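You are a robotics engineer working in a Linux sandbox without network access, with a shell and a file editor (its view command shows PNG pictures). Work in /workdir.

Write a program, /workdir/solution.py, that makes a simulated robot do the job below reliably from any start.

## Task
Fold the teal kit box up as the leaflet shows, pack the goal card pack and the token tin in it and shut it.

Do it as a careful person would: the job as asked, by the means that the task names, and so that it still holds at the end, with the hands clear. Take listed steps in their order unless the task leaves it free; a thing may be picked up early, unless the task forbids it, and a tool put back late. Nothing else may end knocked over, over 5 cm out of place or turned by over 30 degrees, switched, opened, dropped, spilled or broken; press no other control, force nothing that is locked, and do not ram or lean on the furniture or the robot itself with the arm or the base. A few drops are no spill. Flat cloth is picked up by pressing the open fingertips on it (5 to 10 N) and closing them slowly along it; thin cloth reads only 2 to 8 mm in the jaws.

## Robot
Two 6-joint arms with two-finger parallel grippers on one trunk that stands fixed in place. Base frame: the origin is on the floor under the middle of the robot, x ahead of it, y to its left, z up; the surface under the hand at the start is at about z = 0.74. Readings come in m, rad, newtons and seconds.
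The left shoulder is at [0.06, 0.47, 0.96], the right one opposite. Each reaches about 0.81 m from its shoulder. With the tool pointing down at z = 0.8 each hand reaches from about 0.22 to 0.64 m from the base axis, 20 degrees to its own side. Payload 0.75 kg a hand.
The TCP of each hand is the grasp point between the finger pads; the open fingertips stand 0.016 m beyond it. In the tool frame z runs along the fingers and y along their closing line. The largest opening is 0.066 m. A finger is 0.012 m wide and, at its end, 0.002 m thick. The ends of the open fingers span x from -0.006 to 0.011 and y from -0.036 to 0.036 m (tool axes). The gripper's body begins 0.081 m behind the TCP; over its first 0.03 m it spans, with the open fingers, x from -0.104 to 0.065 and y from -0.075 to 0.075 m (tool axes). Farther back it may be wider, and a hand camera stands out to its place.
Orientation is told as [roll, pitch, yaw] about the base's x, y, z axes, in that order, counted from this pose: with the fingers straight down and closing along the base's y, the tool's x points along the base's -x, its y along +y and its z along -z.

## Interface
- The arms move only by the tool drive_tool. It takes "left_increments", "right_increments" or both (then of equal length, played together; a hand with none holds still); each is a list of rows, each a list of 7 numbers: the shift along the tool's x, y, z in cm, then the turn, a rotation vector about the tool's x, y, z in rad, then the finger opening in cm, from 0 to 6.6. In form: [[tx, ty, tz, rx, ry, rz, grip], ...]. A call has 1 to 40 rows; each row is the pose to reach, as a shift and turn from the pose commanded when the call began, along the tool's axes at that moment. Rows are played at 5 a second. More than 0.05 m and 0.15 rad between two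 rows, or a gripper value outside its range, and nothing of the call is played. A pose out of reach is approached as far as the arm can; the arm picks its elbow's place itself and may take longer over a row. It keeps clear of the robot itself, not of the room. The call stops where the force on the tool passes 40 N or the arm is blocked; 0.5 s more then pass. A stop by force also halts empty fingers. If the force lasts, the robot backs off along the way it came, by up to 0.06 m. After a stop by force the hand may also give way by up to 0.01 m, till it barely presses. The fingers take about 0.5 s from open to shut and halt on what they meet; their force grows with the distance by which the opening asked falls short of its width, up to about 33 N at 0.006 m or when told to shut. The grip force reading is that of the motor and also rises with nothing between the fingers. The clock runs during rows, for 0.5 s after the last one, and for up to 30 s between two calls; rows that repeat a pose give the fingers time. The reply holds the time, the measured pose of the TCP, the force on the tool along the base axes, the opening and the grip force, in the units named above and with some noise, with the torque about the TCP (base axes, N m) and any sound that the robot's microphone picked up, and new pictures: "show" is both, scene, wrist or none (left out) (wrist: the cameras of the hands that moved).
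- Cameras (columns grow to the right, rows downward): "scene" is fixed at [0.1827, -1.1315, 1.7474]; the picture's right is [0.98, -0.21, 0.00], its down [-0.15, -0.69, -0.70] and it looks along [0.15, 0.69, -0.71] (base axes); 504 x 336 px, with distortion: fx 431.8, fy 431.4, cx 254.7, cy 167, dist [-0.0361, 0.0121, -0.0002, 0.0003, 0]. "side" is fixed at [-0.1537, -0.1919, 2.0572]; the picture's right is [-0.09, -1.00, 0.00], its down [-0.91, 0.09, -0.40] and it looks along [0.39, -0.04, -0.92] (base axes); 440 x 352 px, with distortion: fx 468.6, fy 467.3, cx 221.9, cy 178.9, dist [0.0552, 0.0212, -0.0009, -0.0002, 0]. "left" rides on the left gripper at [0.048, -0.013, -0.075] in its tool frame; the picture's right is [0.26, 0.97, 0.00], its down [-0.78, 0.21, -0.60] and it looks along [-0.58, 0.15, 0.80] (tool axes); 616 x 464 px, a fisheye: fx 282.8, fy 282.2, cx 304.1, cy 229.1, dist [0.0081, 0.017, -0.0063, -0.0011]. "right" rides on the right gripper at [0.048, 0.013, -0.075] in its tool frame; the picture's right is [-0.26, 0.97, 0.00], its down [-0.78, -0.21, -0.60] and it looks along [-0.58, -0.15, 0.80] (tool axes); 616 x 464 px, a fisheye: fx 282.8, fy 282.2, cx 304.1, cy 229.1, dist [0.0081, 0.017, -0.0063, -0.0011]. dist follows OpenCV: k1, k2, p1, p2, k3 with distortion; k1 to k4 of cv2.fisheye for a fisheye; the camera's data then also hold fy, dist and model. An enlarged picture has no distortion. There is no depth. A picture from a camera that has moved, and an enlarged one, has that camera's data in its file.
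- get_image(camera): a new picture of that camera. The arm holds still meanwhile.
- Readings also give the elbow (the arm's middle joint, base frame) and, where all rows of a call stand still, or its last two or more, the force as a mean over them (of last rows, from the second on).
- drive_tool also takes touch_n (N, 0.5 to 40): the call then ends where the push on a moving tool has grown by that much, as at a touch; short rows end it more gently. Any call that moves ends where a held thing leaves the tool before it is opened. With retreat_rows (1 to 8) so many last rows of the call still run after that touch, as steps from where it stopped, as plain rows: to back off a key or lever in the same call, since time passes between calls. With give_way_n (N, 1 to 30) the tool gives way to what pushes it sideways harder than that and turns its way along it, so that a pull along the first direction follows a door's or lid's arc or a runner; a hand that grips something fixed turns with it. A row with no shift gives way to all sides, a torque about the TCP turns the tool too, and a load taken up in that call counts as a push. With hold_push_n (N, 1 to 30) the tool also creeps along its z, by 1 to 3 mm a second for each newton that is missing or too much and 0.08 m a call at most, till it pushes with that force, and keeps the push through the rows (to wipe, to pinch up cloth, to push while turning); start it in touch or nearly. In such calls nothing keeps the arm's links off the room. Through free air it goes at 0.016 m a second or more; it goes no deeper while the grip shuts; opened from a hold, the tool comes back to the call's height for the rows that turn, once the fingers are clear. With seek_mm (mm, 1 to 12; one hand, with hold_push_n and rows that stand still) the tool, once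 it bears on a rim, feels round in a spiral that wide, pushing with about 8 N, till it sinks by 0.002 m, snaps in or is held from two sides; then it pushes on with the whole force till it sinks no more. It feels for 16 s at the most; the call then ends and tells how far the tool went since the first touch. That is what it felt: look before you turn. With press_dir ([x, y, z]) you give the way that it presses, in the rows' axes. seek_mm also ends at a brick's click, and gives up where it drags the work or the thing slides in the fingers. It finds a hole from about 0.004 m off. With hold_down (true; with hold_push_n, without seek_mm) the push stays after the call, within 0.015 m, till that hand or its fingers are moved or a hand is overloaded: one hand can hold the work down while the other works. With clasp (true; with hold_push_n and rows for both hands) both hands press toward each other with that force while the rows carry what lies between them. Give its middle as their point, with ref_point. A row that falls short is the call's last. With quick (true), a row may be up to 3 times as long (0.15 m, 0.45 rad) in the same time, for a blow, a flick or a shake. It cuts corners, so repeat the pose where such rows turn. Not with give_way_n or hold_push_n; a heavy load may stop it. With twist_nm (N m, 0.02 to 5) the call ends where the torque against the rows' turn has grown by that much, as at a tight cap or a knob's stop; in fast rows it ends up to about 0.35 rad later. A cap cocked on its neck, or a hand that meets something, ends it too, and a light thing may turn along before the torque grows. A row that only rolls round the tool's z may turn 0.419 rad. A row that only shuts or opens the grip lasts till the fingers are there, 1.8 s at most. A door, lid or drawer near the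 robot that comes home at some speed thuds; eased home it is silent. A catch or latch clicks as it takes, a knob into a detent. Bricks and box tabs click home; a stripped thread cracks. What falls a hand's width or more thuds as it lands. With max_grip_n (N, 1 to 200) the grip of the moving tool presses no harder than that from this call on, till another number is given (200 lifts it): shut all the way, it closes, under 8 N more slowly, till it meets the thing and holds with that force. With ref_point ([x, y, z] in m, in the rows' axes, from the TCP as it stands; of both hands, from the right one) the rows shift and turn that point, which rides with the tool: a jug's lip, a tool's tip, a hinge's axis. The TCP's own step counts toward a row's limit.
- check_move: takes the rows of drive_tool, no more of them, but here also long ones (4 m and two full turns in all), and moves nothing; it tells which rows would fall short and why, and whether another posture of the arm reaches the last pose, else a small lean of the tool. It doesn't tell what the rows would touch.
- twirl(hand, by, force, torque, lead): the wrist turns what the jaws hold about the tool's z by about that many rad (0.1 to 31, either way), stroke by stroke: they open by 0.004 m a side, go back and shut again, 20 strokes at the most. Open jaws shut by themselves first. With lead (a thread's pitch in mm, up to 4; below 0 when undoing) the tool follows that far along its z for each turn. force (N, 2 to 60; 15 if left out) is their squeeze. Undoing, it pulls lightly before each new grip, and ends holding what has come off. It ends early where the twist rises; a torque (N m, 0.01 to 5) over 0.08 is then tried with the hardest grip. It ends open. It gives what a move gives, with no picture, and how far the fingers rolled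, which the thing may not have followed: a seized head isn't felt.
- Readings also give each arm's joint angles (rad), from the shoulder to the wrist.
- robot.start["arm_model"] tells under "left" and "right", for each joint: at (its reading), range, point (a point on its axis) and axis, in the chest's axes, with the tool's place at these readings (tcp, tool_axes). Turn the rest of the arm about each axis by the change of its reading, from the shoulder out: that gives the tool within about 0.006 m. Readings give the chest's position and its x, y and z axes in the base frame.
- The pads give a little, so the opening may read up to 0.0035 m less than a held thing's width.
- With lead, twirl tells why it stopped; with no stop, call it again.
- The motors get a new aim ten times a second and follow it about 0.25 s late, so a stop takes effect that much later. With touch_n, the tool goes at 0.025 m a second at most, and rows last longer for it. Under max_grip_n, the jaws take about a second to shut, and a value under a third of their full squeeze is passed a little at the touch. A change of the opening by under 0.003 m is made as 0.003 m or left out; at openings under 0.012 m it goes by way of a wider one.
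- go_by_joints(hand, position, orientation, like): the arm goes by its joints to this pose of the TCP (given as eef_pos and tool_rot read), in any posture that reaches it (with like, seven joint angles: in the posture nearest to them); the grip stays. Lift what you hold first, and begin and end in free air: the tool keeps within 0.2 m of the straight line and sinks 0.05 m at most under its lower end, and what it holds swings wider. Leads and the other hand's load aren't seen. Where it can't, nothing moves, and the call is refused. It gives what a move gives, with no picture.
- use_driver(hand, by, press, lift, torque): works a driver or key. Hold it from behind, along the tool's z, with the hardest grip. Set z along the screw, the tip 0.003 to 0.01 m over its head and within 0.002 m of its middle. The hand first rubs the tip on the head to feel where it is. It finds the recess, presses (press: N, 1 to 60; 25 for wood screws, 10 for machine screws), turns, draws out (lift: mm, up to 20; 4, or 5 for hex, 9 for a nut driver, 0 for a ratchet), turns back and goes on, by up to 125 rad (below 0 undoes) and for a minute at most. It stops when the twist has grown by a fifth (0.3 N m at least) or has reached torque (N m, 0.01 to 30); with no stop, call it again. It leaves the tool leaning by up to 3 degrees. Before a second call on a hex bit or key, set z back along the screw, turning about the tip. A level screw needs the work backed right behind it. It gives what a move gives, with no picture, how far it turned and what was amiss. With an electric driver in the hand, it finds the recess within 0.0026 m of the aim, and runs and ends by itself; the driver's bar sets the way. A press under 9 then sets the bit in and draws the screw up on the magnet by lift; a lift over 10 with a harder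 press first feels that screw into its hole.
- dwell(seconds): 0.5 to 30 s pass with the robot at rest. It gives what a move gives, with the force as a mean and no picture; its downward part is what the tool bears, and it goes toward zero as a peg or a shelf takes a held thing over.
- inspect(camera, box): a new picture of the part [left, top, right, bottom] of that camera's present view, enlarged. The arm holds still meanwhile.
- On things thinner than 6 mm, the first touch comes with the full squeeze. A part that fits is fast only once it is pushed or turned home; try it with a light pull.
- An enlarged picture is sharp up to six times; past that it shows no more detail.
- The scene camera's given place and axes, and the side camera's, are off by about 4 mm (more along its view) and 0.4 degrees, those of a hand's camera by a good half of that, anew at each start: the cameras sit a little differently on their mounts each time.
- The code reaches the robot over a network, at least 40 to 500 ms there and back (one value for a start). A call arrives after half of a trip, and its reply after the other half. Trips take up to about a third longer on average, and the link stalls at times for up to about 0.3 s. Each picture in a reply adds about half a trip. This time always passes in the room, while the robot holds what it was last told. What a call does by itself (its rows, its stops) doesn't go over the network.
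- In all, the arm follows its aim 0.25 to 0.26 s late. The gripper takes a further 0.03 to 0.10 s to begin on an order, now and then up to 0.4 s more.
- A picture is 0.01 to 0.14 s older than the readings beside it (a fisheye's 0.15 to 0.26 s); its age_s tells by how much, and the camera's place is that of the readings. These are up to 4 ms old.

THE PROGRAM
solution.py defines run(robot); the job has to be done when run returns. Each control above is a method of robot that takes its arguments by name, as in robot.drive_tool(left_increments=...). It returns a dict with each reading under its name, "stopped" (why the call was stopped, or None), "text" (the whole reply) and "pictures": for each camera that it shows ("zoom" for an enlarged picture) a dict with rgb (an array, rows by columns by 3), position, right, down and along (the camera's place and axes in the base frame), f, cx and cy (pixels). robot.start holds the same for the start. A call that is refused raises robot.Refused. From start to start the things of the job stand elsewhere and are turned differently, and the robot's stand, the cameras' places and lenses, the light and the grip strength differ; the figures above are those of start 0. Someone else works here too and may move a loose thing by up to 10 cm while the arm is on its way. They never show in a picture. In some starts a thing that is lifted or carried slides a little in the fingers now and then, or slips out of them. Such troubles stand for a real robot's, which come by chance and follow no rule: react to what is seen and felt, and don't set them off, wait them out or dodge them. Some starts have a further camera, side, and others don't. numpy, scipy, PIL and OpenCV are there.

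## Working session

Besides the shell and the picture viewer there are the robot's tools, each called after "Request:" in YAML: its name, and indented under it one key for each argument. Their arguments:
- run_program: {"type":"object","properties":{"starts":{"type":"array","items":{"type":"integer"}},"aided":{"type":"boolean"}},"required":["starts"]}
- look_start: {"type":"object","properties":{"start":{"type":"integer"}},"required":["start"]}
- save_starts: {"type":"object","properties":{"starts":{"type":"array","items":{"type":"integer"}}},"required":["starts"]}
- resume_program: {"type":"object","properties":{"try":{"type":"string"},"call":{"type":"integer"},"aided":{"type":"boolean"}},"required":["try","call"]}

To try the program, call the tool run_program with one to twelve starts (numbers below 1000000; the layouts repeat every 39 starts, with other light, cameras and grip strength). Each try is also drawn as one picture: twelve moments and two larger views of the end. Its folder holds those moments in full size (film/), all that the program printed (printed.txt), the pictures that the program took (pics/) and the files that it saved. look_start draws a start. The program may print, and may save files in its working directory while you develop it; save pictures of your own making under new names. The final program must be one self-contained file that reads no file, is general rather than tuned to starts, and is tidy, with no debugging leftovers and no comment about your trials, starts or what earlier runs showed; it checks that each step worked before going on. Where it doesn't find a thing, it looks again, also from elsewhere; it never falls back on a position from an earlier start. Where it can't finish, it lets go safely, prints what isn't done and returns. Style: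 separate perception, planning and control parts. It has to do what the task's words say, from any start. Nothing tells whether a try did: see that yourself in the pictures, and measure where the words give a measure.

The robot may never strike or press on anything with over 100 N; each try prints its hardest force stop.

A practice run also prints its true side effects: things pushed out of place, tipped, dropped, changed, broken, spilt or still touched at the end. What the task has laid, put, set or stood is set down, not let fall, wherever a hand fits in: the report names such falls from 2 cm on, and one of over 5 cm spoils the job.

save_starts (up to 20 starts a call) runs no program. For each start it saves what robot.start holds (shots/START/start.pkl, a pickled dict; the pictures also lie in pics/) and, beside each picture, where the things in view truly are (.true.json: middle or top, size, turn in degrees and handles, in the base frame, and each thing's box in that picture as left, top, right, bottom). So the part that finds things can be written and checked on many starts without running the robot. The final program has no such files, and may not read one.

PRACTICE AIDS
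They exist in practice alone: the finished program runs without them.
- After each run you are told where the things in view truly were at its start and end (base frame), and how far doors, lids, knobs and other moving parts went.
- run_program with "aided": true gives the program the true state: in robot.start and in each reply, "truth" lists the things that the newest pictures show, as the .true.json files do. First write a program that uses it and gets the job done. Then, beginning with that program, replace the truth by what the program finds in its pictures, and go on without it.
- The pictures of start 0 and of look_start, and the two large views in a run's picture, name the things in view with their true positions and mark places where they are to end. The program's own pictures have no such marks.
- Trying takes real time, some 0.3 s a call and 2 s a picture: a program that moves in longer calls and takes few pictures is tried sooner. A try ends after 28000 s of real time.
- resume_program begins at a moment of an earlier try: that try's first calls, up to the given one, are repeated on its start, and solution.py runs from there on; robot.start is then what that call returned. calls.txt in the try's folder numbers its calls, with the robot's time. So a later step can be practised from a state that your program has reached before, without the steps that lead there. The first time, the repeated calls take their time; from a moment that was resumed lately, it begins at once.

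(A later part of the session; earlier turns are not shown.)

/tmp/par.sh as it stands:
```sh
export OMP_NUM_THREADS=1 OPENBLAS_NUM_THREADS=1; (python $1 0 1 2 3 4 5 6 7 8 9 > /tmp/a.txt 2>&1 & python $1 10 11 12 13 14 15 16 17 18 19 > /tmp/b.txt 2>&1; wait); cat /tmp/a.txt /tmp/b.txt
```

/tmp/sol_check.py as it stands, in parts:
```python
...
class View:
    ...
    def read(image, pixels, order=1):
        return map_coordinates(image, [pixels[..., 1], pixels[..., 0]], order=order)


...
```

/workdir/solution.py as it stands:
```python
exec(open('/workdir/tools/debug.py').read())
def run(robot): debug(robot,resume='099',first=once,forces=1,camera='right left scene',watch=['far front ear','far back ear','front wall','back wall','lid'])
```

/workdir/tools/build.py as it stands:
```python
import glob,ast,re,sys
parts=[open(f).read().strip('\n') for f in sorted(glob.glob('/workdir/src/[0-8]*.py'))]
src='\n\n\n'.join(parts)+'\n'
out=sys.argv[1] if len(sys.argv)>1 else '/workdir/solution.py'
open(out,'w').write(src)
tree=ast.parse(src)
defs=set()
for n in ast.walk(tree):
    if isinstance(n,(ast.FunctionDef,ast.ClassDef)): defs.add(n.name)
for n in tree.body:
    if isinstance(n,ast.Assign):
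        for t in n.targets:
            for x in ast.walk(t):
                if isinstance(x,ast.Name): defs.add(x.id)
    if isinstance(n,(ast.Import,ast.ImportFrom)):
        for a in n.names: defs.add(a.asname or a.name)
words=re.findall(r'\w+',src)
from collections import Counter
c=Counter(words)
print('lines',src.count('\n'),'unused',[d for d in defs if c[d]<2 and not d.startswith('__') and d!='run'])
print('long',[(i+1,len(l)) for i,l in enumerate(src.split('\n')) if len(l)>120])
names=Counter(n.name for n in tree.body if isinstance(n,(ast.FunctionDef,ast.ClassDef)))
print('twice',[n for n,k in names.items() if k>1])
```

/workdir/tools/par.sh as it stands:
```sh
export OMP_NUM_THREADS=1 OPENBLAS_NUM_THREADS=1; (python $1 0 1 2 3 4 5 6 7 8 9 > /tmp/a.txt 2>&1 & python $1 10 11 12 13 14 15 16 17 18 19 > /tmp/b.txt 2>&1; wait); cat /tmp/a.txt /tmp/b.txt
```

```bash
cd /workdir && cat src/50_control.py src/30_mover.py src/12_hand.py
```

```text
# ======================================================================================
# Control
# ======================================================================================

STIFFNESS = 1300 * np.array([43, 265, 227, 10.4, 37, 10.4])    # N mm per rad
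SAG = np.array([0, 0.04, 0.032, 0.12, 0.15, 0]) / 1000         # rad per mm of the hand's lever
READING_SIGNS = {LEFT: np.ones(6), RIGHT: vec(-1, 1, 1, -1, 1, -1)}
FRICTION = np.array([0.0017, 0.002, 0.0075, 0.003, 0.003, 0.003])
MOST_ROWS, MOST_SHORT = 40, (0.012, 0.04)                      # of one call; m and rad


def point_jacobian(hand, joints, point):
    """How a point of the tool moves with each joint."""
    tcp, axes, pivots, directions = forward(hand, joints)
    return np.cross(directions, tcp + axes @ point - pivots).T


class Arm:
    """Turns true poses into commands that allow for the soft, rubbing joints."""

    def __init__(self, calibration):
        self.hand, self.calibration = calibration.hand, calibration
        self.command = self.joints = self.anchor = self.sliding = None

    def restart(self, tcp, axes):
        self.command = Pose(tcp, axes, OPEN, np.zeros(3), TIP)
        self.joints = self.anchor = inverse(self.hand, tcp, axes)
        self.sliding = np.zeros(6)

    def resting(self, tcp, axes):
        """The command under which the arm stays at a pose that is read."""
        joints = inverse(self.hand, tcp, axes)
        return Pose(*forward(self.hand, joints - SAG * self.lever(joints))[:2], OPEN, np.zeros(3), np.zeros(3))

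    def lever(self, joints):
        """The lever of the hand's weight about each joint."""
        return -point_jacobian(self.hand, joints, vec(0, 0, -120))[2]

    def joints_at(self, pose):
        joints = self.calibration.readings(pose.tcp, pose.axes)
        if (np.abs(joints - JOINT_RANGE.mean(1)) > np.ptp(JOINT_RANGE, axis=1) / 2 - 0.01).any() \
                or length(self.calibration.tool(joints)[0] - pose.tcp) > 1:
            raise Trouble(f"a pose is out of the {self.hand} arm's reach")
        return joints

    def arch(self, goal):
        """Joint angles on the way to a pose; the shoulder keeps the hand up till it is nearly there."""
        path = np.linspace(self.joints, self.joints_at(goal), 41)
        tcps = np.array([forward(self.hand, joints)[0] for joints in path])
        first, last, shares = tcps[0, 2], tcps[-1, 2], np.linspace(0, 1, len(path))
        heights = first + (last - first) * shares ** 4 if first > last else last + (first - last) * (1 - shares) ** 4
        path[:, 1] -= np.maximum(heights - tcps[:, 2], 0) / length((tcps - SHOULDER[self.hand])[:, :2])
        return path

    def commands(self, path):
        """The poses to command, beginning with the last one, so that the hand goes through the true ones."""
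        commands = [self.command]
        for pose in path:
            self.joints = joints = self.joints_at(pose)
            moved = np.abs(joints - self.anchor) > 0.002
            self.sliding = np.where(moved, np.sign(joints - self.anchor), self.sliding)
            self.anchor = np.where(moved, joints, self.anchor)
            lever = self.lever(joints)
            friction = FRICTION + vec(0, 2.8e-5 * abs(lever[1]), 0, 0, 0, 0)
            load = pose.force @ point_jacobian(self.hand, joints, pose.point) / STIFFNESS
            tcp, axes = forward(self.hand, joints - SAG * lever + friction * self.sliding + load)[:2]
            commands.append(pose._replace(tcp=tcp, axes=axes, point=np.zeros(3)))
        self.command = commands[-1]
        return commands


def increment(first, pose):
    """A row of drive_tool."""
    row = *((pose.tcp - first.tcp) @ first.axes / 10), *rotation_vector(first.axes.T @ pose.axes), pose.grip / 10
    return [float(value) for value in row[:6]] + [float(np.clip(row[6], 0, OPEN / 10))]


def row_size(first, second):
    """A step's size as a share of the longest row."""
    return max(length(second.tcp - first.tcp) / 48, length(rotation_vector(first.axes.T @ second.axes)) / 0.145)


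class Hands(Mover):
    """Plays moves on the robot."""

    def __init__(self, robot, calibrations, on_arrival):
        super().__init__()
        self.robot, self.reply, self.holding, self.on_arrival = robot, robot.start, None, on_arrival
        self.arms = {hand: Arm(calibrations[hand]) for hand in HANDS}
        self.unsure = False     # whether the robot's command may differ from the one that was sent

    def call(self, control, **arguments):
        self.reply = control(**arguments)
        self.clicks += str(self.reply.get("heard")).count("click")

    def reset(self, hand):
        """Go by joints to where the hand is, so that the robot's command is known."""
        tcp, axes = tool_pose(self.reply, hand)
        joints, arm = inverse(hand, tcp, axes), self.arms[hand]
        self.call(self.robot.go_by_joints, hand=hand, position=(tcp / 1000).tolist(),
                  orientation=Rotation.from_matrix(axes @ TOOL_DOWN).as_euler("xyz").tolist(),
                  like=np.insert(joints * READING_SIGNS[hand], 2, 0).tolist())
        arm.restart(tcp, axes)
        self.pose[hand] = Pose(*arm.calibration.tool(joints), self.width(hand), np.zeros(3), TIP)

    def nudge(self, shifts, **options):
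        """Shift hands by (base frame vector, opening), from wherever the robot has them."""
        count = int(max(length(shift) for shift, _ in shifts.values()) / 8) + 3
        rows = {}
        for hand, (shift, grip) in shifts.items():
            steps = np.linspace(0, shift @ tool_pose(self.reply, hand)[1] / 10, count)
            rows[hand + "_increments"] = [[*step.tolist(), 0, 0, 0, grip / 10] for step in steps]
        self.call(self.robot.drive_tool, **rows, **options)

    def back_off(self):
        """After a move that went wrong: set down what is held, let go, and get the hands up into free air."""
        self.call(self.robot.dwell, seconds=0.5)
        if self.holding and self.width(self.holding) > 40:
            height = tool_pose(self.reply, self.holding)[0][2] - TABLE
            self.nudge({self.holding: (-height * UP, SHUT)}, touch_n=8)
        self.holding, self.unsure = None, False
        grips = {hand: float(min(self.width(hand) + 12, OPEN)) for hand in HANDS}
        self.nudge({hand: (8 * UP, grips[hand]) for hand in HANDS}, max_grip_n=200)
        for back, up in ((35, 10), (10, 70)):
            low = [hand for hand in HANDS if tool_pose(self.reply, hand)[0][2] < TABLE + 150]
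            if low:
                self.nudge({hand: (up * UP - back * tool_pose(self.reply, hand)[1][:, 2], grips[hand]) for hand in low})
        for _ in range(ATTEMPTS):
            try:
                for hand in HANDS:
                    self.reset(hand)
                return
            except self.robot.Refused:
                self.nudge({LEFT: (vec(10, 40, 25), grips[LEFT]), RIGHT: (vec(10, -40, 25), grips[RIGHT])})
        raise Trouble("the arms are stuck")

    def recalibrated(self):
        for hand, arm in self.arms.items():
            tcp, axes = arm.calibration.tool(arm.joints)
            self.pose[hand] = self.pose[hand]._replace(tcp=tcp, axes=axes)

    def play(self, paths, **options):
        count = max(map(len, paths.values()))
        for hand, path in paths.items():
            path += path[-1:] * (count - len(path))
            for pose in path:
                self.arms[hand].joints_at(pose)
        commands = {hand: self.arms[hand].commands(path) for hand, path in paths.items()}
        self.pose.update({hand: path[-1] for hand, path in paths.items()})
        self.send_all(commands, **options)

    def send_all(self, commands, **options):
        while commands:
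            commands = self.send(commands, options)

    def send(self, commands, options):
        """Make one call; the first commands are those that the robot has. Returns what is left to send."""
        steps = [list(zip(poses, poses[1:])) for poses in commands.values()]
        parts = [1 + int(max(row_size(*step) for step in together)) for together in zip(*steps)]
        commands = {hand: poses[:1] + [self.between(a, b, (k + 1) / n) for a, b, n in zip(poses, poses[1:], parts)
                                       for k in range(n)] for hand, poses in commands.items()}
        rows = {hand + "_increments": [increment(poses[0], pose) for pose in poses[1:MOST_ROWS + 1]]
                for hand, poses in commands.items()}
        last = sum(parts) <= MOST_ROWS
        try:
            self.call(self.robot.drive_tool, **rows, **{k: v for k, v in options.items() if last or k != "show"})
        except self.robot.Refused as refusal:
            raise Stopped(str(refusal)) from refusal
        stop = self.reply["stopped"] or ""
        if "left the tool" in stop and not self.holding:
            # A panel has come away from the fingers, as it may; the robot now holds both hands where they are.
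            row = min(int(re.search(r"row (\d+)", stop)[1]), sum(parts))
            self.send_all({hand: [arm.resting(*tool_pose(self.reply, hand)),
                                  commands[hand][row] if hand in commands else arm.command]
                           for hand, arm in self.arms.items()})
            return {hand: poses[row:] for hand, poses in commands.items() if poses[row + 1:]}
        shortfalls = re.findall(r"short by ([\d.]+) m and ([\d.]+) rad", self.reply["text"])
        if stop or (np.array(shortfalls, float).reshape(-1, 2) > MOST_SHORT).any():
            raise Stopped(stop or "the robot could not follow a move")
        self.unsure |= "out of reach" in self.reply["text"]
        return {} if last else {hand: poses[MOST_ROWS:] for hand, poses in commands.items()}

    def travel(self, rest=0, **ways):
        """Go through free air by the joints, staying high on the way; options of drive_tool may come along."""
        if self.unsure:
            self.back_off()
        options = {key: ways.pop(key) for key in list(ways) if key not in HANDS}
        goals = {hand: self.goal(self.pose[hand], way) for hand, way in ways.items()}
        arches = {hand: self.arms[hand].arch(goal) for hand, goal in goals.items()}
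        sizes = []
        for hand, arch in arches.items():
            poses = [self.arms[hand].calibration.tool(joints) for joints in arch]
            sizes.append([max(length(b - a) / 28, length(rotation_vector(axes_a.T @ axes_b)) / 0.115, 1e-4)
                          for (a, axes_a), (b, axes_b) in zip(poses, poses[1:])])
        covered = np.r_[0, np.cumsum(np.max(sizes, 0))]
        count = int(covered[-1]) + 1
        marks = covered[-1] * np.r_[np.arange(1, count) / count, 1 - 0.3 / count, np.ones(1 + rest)]
        self.play({hand: [Pose(*self.arms[hand].calibration.tool(joints), *goals[hand][2:])
                          for joints in np.transpose([np.interp(marks, covered, joint) for joint in arch.T])]
                   for hand, arch in arches.items()}, **options)
        # The robot may drop its command after a jolt without a word; the hands then miss their aims.
        self.unsure |= rest > 0 and max(length(self.tip(hand) - self.aim(hand)) for hand in ways) > 10

    def approach(self, **ways):
        """Go to where a step begins, and have the cameras check what lies below."""
        self.travel(rest=1, show="wrist", **ways)
        self.on_arrival([(hand, self.reply["pictures"][hand]) for hand in ways])

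    def width(self, hand):
        return 1000 * self.reply[hand + "_width"]

    def load(self, hand):
        return length(vec(*self.reply[hand + "_force"]))

    def tip(self, hand):
        """Where the hand's working point has got to, in the box frame."""
        tcp, axes = self.arms[hand].calibration.tool(inverse(hand, *tool_pose(self.reply, hand)))
        return self.work.to_own(tcp + axes @ self.pose[hand].point)

    def missing(self, hand):
        """The force that would bring the working point to its aim, in box axes."""
        jacobian = point_jacobian(hand, self.arms[hand].joints, self.pose[hand].point)
        compliance = jacobian / STIFFNESS @ jacobian.T + 0.3 * np.eye(3)
        return np.linalg.solve(compliance, self.work.axes @ (self.aim(hand) - self.tip(hand))) @ self.work.axes


# ======================================================================================
# Planning: waypoints
# ======================================================================================

TIP = vec(3, 0, 16)
FREE = (0, 0, 0)

Pose = namedtuple("Pose", "tcp axes grip force point")
Pose.__doc__ = "A hand's pose in the base frame, its opening, and the force that a point of it exerts."

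Way = namedtuple("Way", "at axes point grip force step turn rows", defaults=(None,) * 5 + (20, 0.11, 1))
Way.__doc__ = """A waypoint in the box frame: the tool's point goes to a place with given axes, opening and force.
What is left out stays as it is; step (mm) and turn (rad) limit one row."""


class Mover:
    """Turns waypoints into rows of poses."""

    def __init__(self):
        self.work, self.clicks = Box(), 0
        self.pose = {hand: Pose(np.zeros(3), TOOL_DOWN, OPEN, np.zeros(3), TIP) for hand in HANDS}

    def goal(self, pose, way):
        point = pose.point if way.point is None else vec(*way.point)
        axes = pose.axes if way.axes is None else self.work.axes @ way.axes
        at = pose.tcp + pose.axes @ point if way.at is None else self.work.to_base(way.at)
        force = pose.force if way.force is None else self.work.axes @ vec(*way.force)
        return Pose(at - axes @ point, axes, pose.grip if way.grip is None else way.grip, force, point)

    def legs(self, hand, ways):
        """Start, goal and number of rows for each waypoint."""
        pose, legs = self.pose[hand], []
        for way in ways:
            goal = self.goal(pose, way)
            shift = goal.tcp - pose.tcp + (goal.axes - pose.axes) @ goal.point
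            size = max(way.rows, length(shift) / way.step, length((goal.force - pose.force) * (1, 1, 0.5)) / 3.5,
                       length(rotation_vector(pose.axes.T @ goal.axes)) / way.turn)
            legs.append((pose, goal, int(np.ceil(size - 1e-6))))
            pose = goal
        return legs

    @staticmethod
    def between(start, goal, share):
        axes = start.axes @ rotation(rotation_vector(start.axes.T @ goal.axes) * share)
        at = (1 - share) * (start.tcp + start.axes @ goal.point) + share * (goal.tcp + goal.axes @ goal.point)
        force = (1 - share) * start.force + share * goal.force
        return goal._replace(tcp=at - axes @ goal.point, axes=axes, force=force)

    def move(self, **ways):
        """Move one hand or both; lists of equal length keep in step. Options of drive_tool may come along."""
        options = {key: ways.pop(key) for key in list(ways) if key not in HANDS}
        legs = {hand: self.legs(hand, ways[hand]) for hand in ways}
        counts = {hand: [leg[2] for leg in legs[hand]] for hand in ways}
        if len(ways) == 2 and len(legs[LEFT]) == len(legs[RIGHT]):
            counts = dict.fromkeys(HANDS, np.maximum(*counts.values()))
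        self.play({hand: [self.between(start, goal, (i + 1) / count)
                          for (start, goal, _), count in zip(legs[hand], counts[hand]) for i in range(count)]
                   for hand in ways}, **options)

    def go(self, hand, *ways, **options):
        self.move(**{hand: ways}, **options)

    def bracing(self, hand, force=FREE):
        """The waypoint for a hand that holds the box down while the other one pushes with a force.

        It eases off where it feels more than it is meant to bear.
        """
        weight = -self.pose[hand].force[2]
        weight = np.clip(weight - 0.7 * (self.load(hand) - 25), min(weight, 15), weight)
        return Way(force=(-0.6 * force[0], -0.6 * force[1], -weight))

    def aim(self, hand):
        """Where the hand's working point is meant to be, in the box frame."""
        pose = self.pose[hand]
        return self.work.to_own(pose.tcp + pose.axes @ pose.point)


OPEN = 66.0


def frustum(first, second):
    """Corners of two rectangles (x0, x1, y0, y1, z) in tool axes."""
    return np.array([(x, y, z) for x0, x1, y0, y1, z in (first, second) for x in (x0, x1) for y in (y0, y1)], float)


FINGER = frustum((-3, 9, 0, 2, 16), (-26, 30, 6, 25, -48))
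GRIPPER_BODY = np.vstack([
    frustum((-15, 21, -75, 75, -74), (-15, 21, -75, 75, -98)),
    frustum((43, 65, -24, 24, -70), (20, 65, -24, 24, -92)),
    frustum((-110, -95, -25, 25, -97), (-110, -40, -25, 25, -137)),
    frustum((-33, 33, -33, 33, -150), (-33, 33, -33, 33, -220))])


def fingers(opening):
    """Corner points of the two fingers in tool axes."""
    return [(FINGER + vec(0, opening / 2, 0)) * (1, s, 1) for s in (1, -1)]
```

```bash
cd /workdir && cat tools/flow.py | head -80; time bash tools/par.sh tools/flow.py 2>&1 | cut -c1-260 | tail -50
```

```text
"""planner flow with ideal execution"""
exec(open('/workdir/tools/lib.py').read()); exec(open('/workdir/tools/fake.py').read())
import os
I=lambda a:' '.join('%d'%round(x) for x in a)
def layout(n):
    if n<20: return room0(n),Box(place_of(truth0(n)['teal kit box'])),things0(n)
    if n==48: return Room(590,326,372,-150),Box((274,116,16)),[PACK.moved((512,20,57)),TIN.moved((434,198,0))]
    if n==87: return Room(590,330,372,-148),Box((275,117,17)),[PACK.moved((512,23,57)),TIN.moved((435,200,0))]
    if n>=1000:
        R,b,th=layout(n%100); g=np.random.default_rng(n); d=g.normal(0,1,3)*(4,4,1)
        return Room(*(np.array(R)+g.normal(0,1,4)*(7,10,6,8)+(-3,-4,0,-8))),b.moved(b.place+d),[t.moved(t.place+d) for t in th]
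    u=np.random.default_rng(n).uniform
    while 1:
        f,e=u(580,740),u(130,350); b=Box((f+u(-380,-288),e+u(-385,-188),u(-41,41)))
        if b.place[0]>245 and -180<b.place[1]<125: break
    R=Room(f,e,f-212,e-482)
    while 1:
        th=[t.moved((f+u(-175,-65),e+u(-372,-80),u(-180,180))) for t in(PACK,TIN)]
        if min(t.distance(b.footprint()).min() for t in th)>8 and th[0].distance(th[1].outline()).min()>35: return R,b,th
for n in map(int,sys.argv[1:]):
    J=Job(Fake(n if n<20 else 0)); J.room,J.box,th=layout(n); P=J.planner=Planner(J.room); J.things={t.name:t for t in th}; out=[]; t0=time.time(); rng=np.random.default_rng(n)
    def slide_box(place,options=None):
        holds,place=P.box_move(options or holds_on_box(J.box),J.box,place,J.loose_things())
        sw=carried(J.box.moved((0,0,0)).outline()[::2],between_places(J.box.place,place,10)[1:]); d=min([99]+[t.distance(sw).min() for t in J.loose_things()]); dr=J.room.clearance(sw).min()+12
        m=min(Demand.of_hold(h,J.box,dragging(J.box,h,place)).margins(between_places(J.box.place,place,20),J.room,J.loose_things()).min() for h in holds)
        if os.environ.get('H') and m<0:
            for h in holds:
                D=Demand.of_hold(h,J.box,dragging(J.box,h,place)); pa=between_places(J.box.place,place,30); tn=about(2,pa[:,2])[:,None]
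                print(' ',I(J.box.place),'>',I(place),h.hand,I(h.way.at),h.way.axes[:,2].round(1),'reach',I(np.min([reach_margin(k,carried(t,pa),tn@a).min(1) for k,(t,a) in D.poses.items()],0)),'| body',I(body_clearance(carried(D.commanded,pa)).min(1)),'| room',I(J.room.clearance(carried(D.cloud,pa)).min(1)),'| th',I(D.among(np.full(len(pa),50.),pa,J.loose_things())))
        out.append('>'+('(sw%d)'%d if d<3 else '')+('(RM%d)'%dr if dr<8 else '')+('(h%d)'%m if m<2 else '')); b=J.box.moved(place+rng.normal(0,1,3)*(2,2,.7)); J.things.update({t.name:t.riding(J.box,b) for t in J.things.values() if J.packed(t)}); J.box=b; return True
    def shift_thing(x):
        m=P.on_the_way(x.thing,x.hold,Demand.of_hold(x.hold,x.thing),x.place,J.box,J.others(x.thing)); out.append('[%s%s%s%s%s]'%(x.thing.name[0],x.hold.hand[0],'P'*(not x.hold.grips)+'%d'%tilt(x.hold),'m%d'%m if m<3 else '','' if x.base else ' '+I(x.place[:2]/10))); J.things[x.thing.name]=x.thing.moved(x.place,x.base)
    _st=shift_thing
    def shift_thing(x):
        D=Demand.of_hold(x.hold,x.thing); path=P.route(x.thing.place,x.place,J.box,J.others(x.thing))[::2,:3]
        if os.environ.get('V') and x.base: print(' box',I(J.box.place),x.thing.name[0],I(x.thing.place),'own',I(J.box.to_own(x.thing.origin)[:2]),'>',I(x.place),'z',x.hold.way.axes[:,2].round(2),'\n   room',I(D.margins(path,J.room)),'| walls',I(D.among(np.full(len(path),50.),path,[Walls(J.box,50)])),'| thing',I(J.room.clearance(carried(x.thing.moved((0,0,0)).outline(),path)).min(1)))
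        _st(x)
    J.slide_box,J.shift_thing=slide_box,shift_thing
    try:
        for i,st in enumerate(STAGES):
            if st.goals:
                J.prepare(STAGES[i:]); m=P.margin(st,J.box.place,J.loose_things())
                out.append(' %d%s'%(i,':m%d'%m if m<8 else '')); J.box=st.expected(J.box)
            else: out.append(' pack'); J.pack(STAGES[i:])
    except Trouble as e: out.append('FAIL '+str(e))
    print(n,I(J.room[:2]),''.join(out),'%.0fs'%(time.time()-t0),flush=True)
0 640 225 > 0> 1 2> 3 4 5:m6> 6 7> 8> 9>>> 10>(h0) 11> 12 13 14 pack>[gr27][tl27] 16 5s
1 650 245 > 0> 1 2>(h-7) 3 4 5:m5> 6 7> 8>(h-1) 9>>> 10> 11> 12 13 14 pack>[grP35 52 -14][gr0][tl14] 16 8s
2 645 225 > 0> 1 2> 3 4> 5> 6> 7> 8> 9>>> 10> 11> 12 13 14 pack>[gr27][tl40] 16 5s
3 670 280 [gl40 60 6]> 0> 1 2> 3 4 5> 6 7> 8> 9>>> 10:m6>(h-6) 11> 12 13 14 pack>[gl40 46 -6][gr0][tl14] 16 11s
4 600 280 [tr50 30 -30][gr0 32 -40]> 0> 1 2> 3 4> 5>> 6> 7> 8>> 9>>> 10> 11> 12 13> 14 pack>[gr0][tr0] 16 7s
5 590 285 [tr50 28 -34][gr14m1 30 -44]> 0> 1 2>>>(h-7) 3 4>(h-5) 5:m6>> 6> 7> 8>> 9>>> 10:m-2> 11> 12 13> 14 pack>[gr0][tr14] 16 10s
6 705 210 > 0 1 2> 3 4 5> 6> 7> 8> 9>> 10> 11> 12 13 14 pack>[grP35 52 -14][gr0][tl27]> 16 9s
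7 700 180 > 0 1 2> 3 4 5> 6> 7> 8> 9>> 10> 11> 12 13 14 pack>[grP37 52 -14][gr0][tl27]> 16 9s
8 595 290 [tl0 44 8][tr40 32 -34][gr0 32 -44]> 0> 1 2> 3 4> 5:m6>> 6> 7> 8>> 9>>> 10:m0> 11> 12 13> 14 pack>[gr0][tr14] 16 10s
9 595 345 [tl27 44 -6][gl27 50 6][gr40 50 2][gr27m-4 32 -32][tr0 32 -42]> 0:m7> 1 2> 3 4>(RM5) 5:m4> 6> 7> 8>> 9>>> 10:m-8> 11> 12 13> 14 pack>[gr0][tr0] 16 17s
10 600 280 [gr27 52 -4][gr27m-3 30 -30]> 0> 1 2>(h-4) 3 4>(h-6) 5> 6:m7 7> 8>(h-7) 9>>> 10:m5> 11> 12 13> 14 pack>[gr0][tl14] 16 10s
11 690 220 > 0 1 2> 3 4 5> 6 7> 8> 9>> 10> 11> 12 13 14 pack>[grP35 52 -14][gr0][tl27] 16 7s
12 730 270 > 0 1 2> 3 4 5 6> 7> 8> 9>> 10> 11> 12 13 14 pack>[gl27 54 18][gl0][tr27]> 16 13s
13 650 210 > 0> 1 2>(h-3) 3 4> 5> 6:m2> 7> 8:m6> 9>> 10:m7> 11> 12 13 14 pack>[gl40 52 14][gl0m-1][tr14] 16 19s
14 645 340 [tl27 50 -4][tr14 36 -32]>(h-8) 0> 1 2> 3 4 5:m6> 6 7> 8> 9>>> 10:m7> 11> 12 13 14 pack>[glP35 50 12][gl0][tr0] 16 14s
15 650 275 [gr27 36 -34][tl27 58 10]> 0> 1 2> 3 4> 5> 6 7> 8> 9>>> 10> 11> 12 13 14 pack>[gr0][tl27 52 10][tl14] 16 11s
16 595 335 [gr27 50 4][gr40m-5 32 -32][tl0 46 8][tr50 28 -42]> 0> 1 2> 3 4> 5:m5> 6> 7> 8>> 9>>> 10:m-2> 11> 12 13> 14 pack>[gr0][tr14] 16 13s
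17 700 220 > 0 1 2> 3 4 5> 6 7> 8 9>>> 10> 11> 12 13 14 pack>[gr14][tr40 54 -8][tr14]> 16 10s
18 700 140 > 0 1 2> 3 4 5> 6 7> 8> 9>> 10> 11> 12 13 14 pack>[grP35 56 -22][gr0][tr14]> 16 11s
19 645 335 > 0> 1 2>(h-7) 3:m7 4:m7 5:m7> 6> 7> 8:m3>(h-4) 9>(h-4)>> 10:m5>(h0) 11> 12 13 14 pack>[glP14 50 12][gl14][tl14 50 24][tl14] 16 18s
real	2m38.951s
user	4m33.694s
sys	0m6.123s
```

```bash
cd /workdir && python3 tools/build.py && cp -r src /tmp/src_101 && grep -n "open(\|exec(\|truth" solution.py | head; python3 -c "import ast;ast.parse(open('solution.py').read())"
```

```text
lines 2442 unused []
long []
twice []
```

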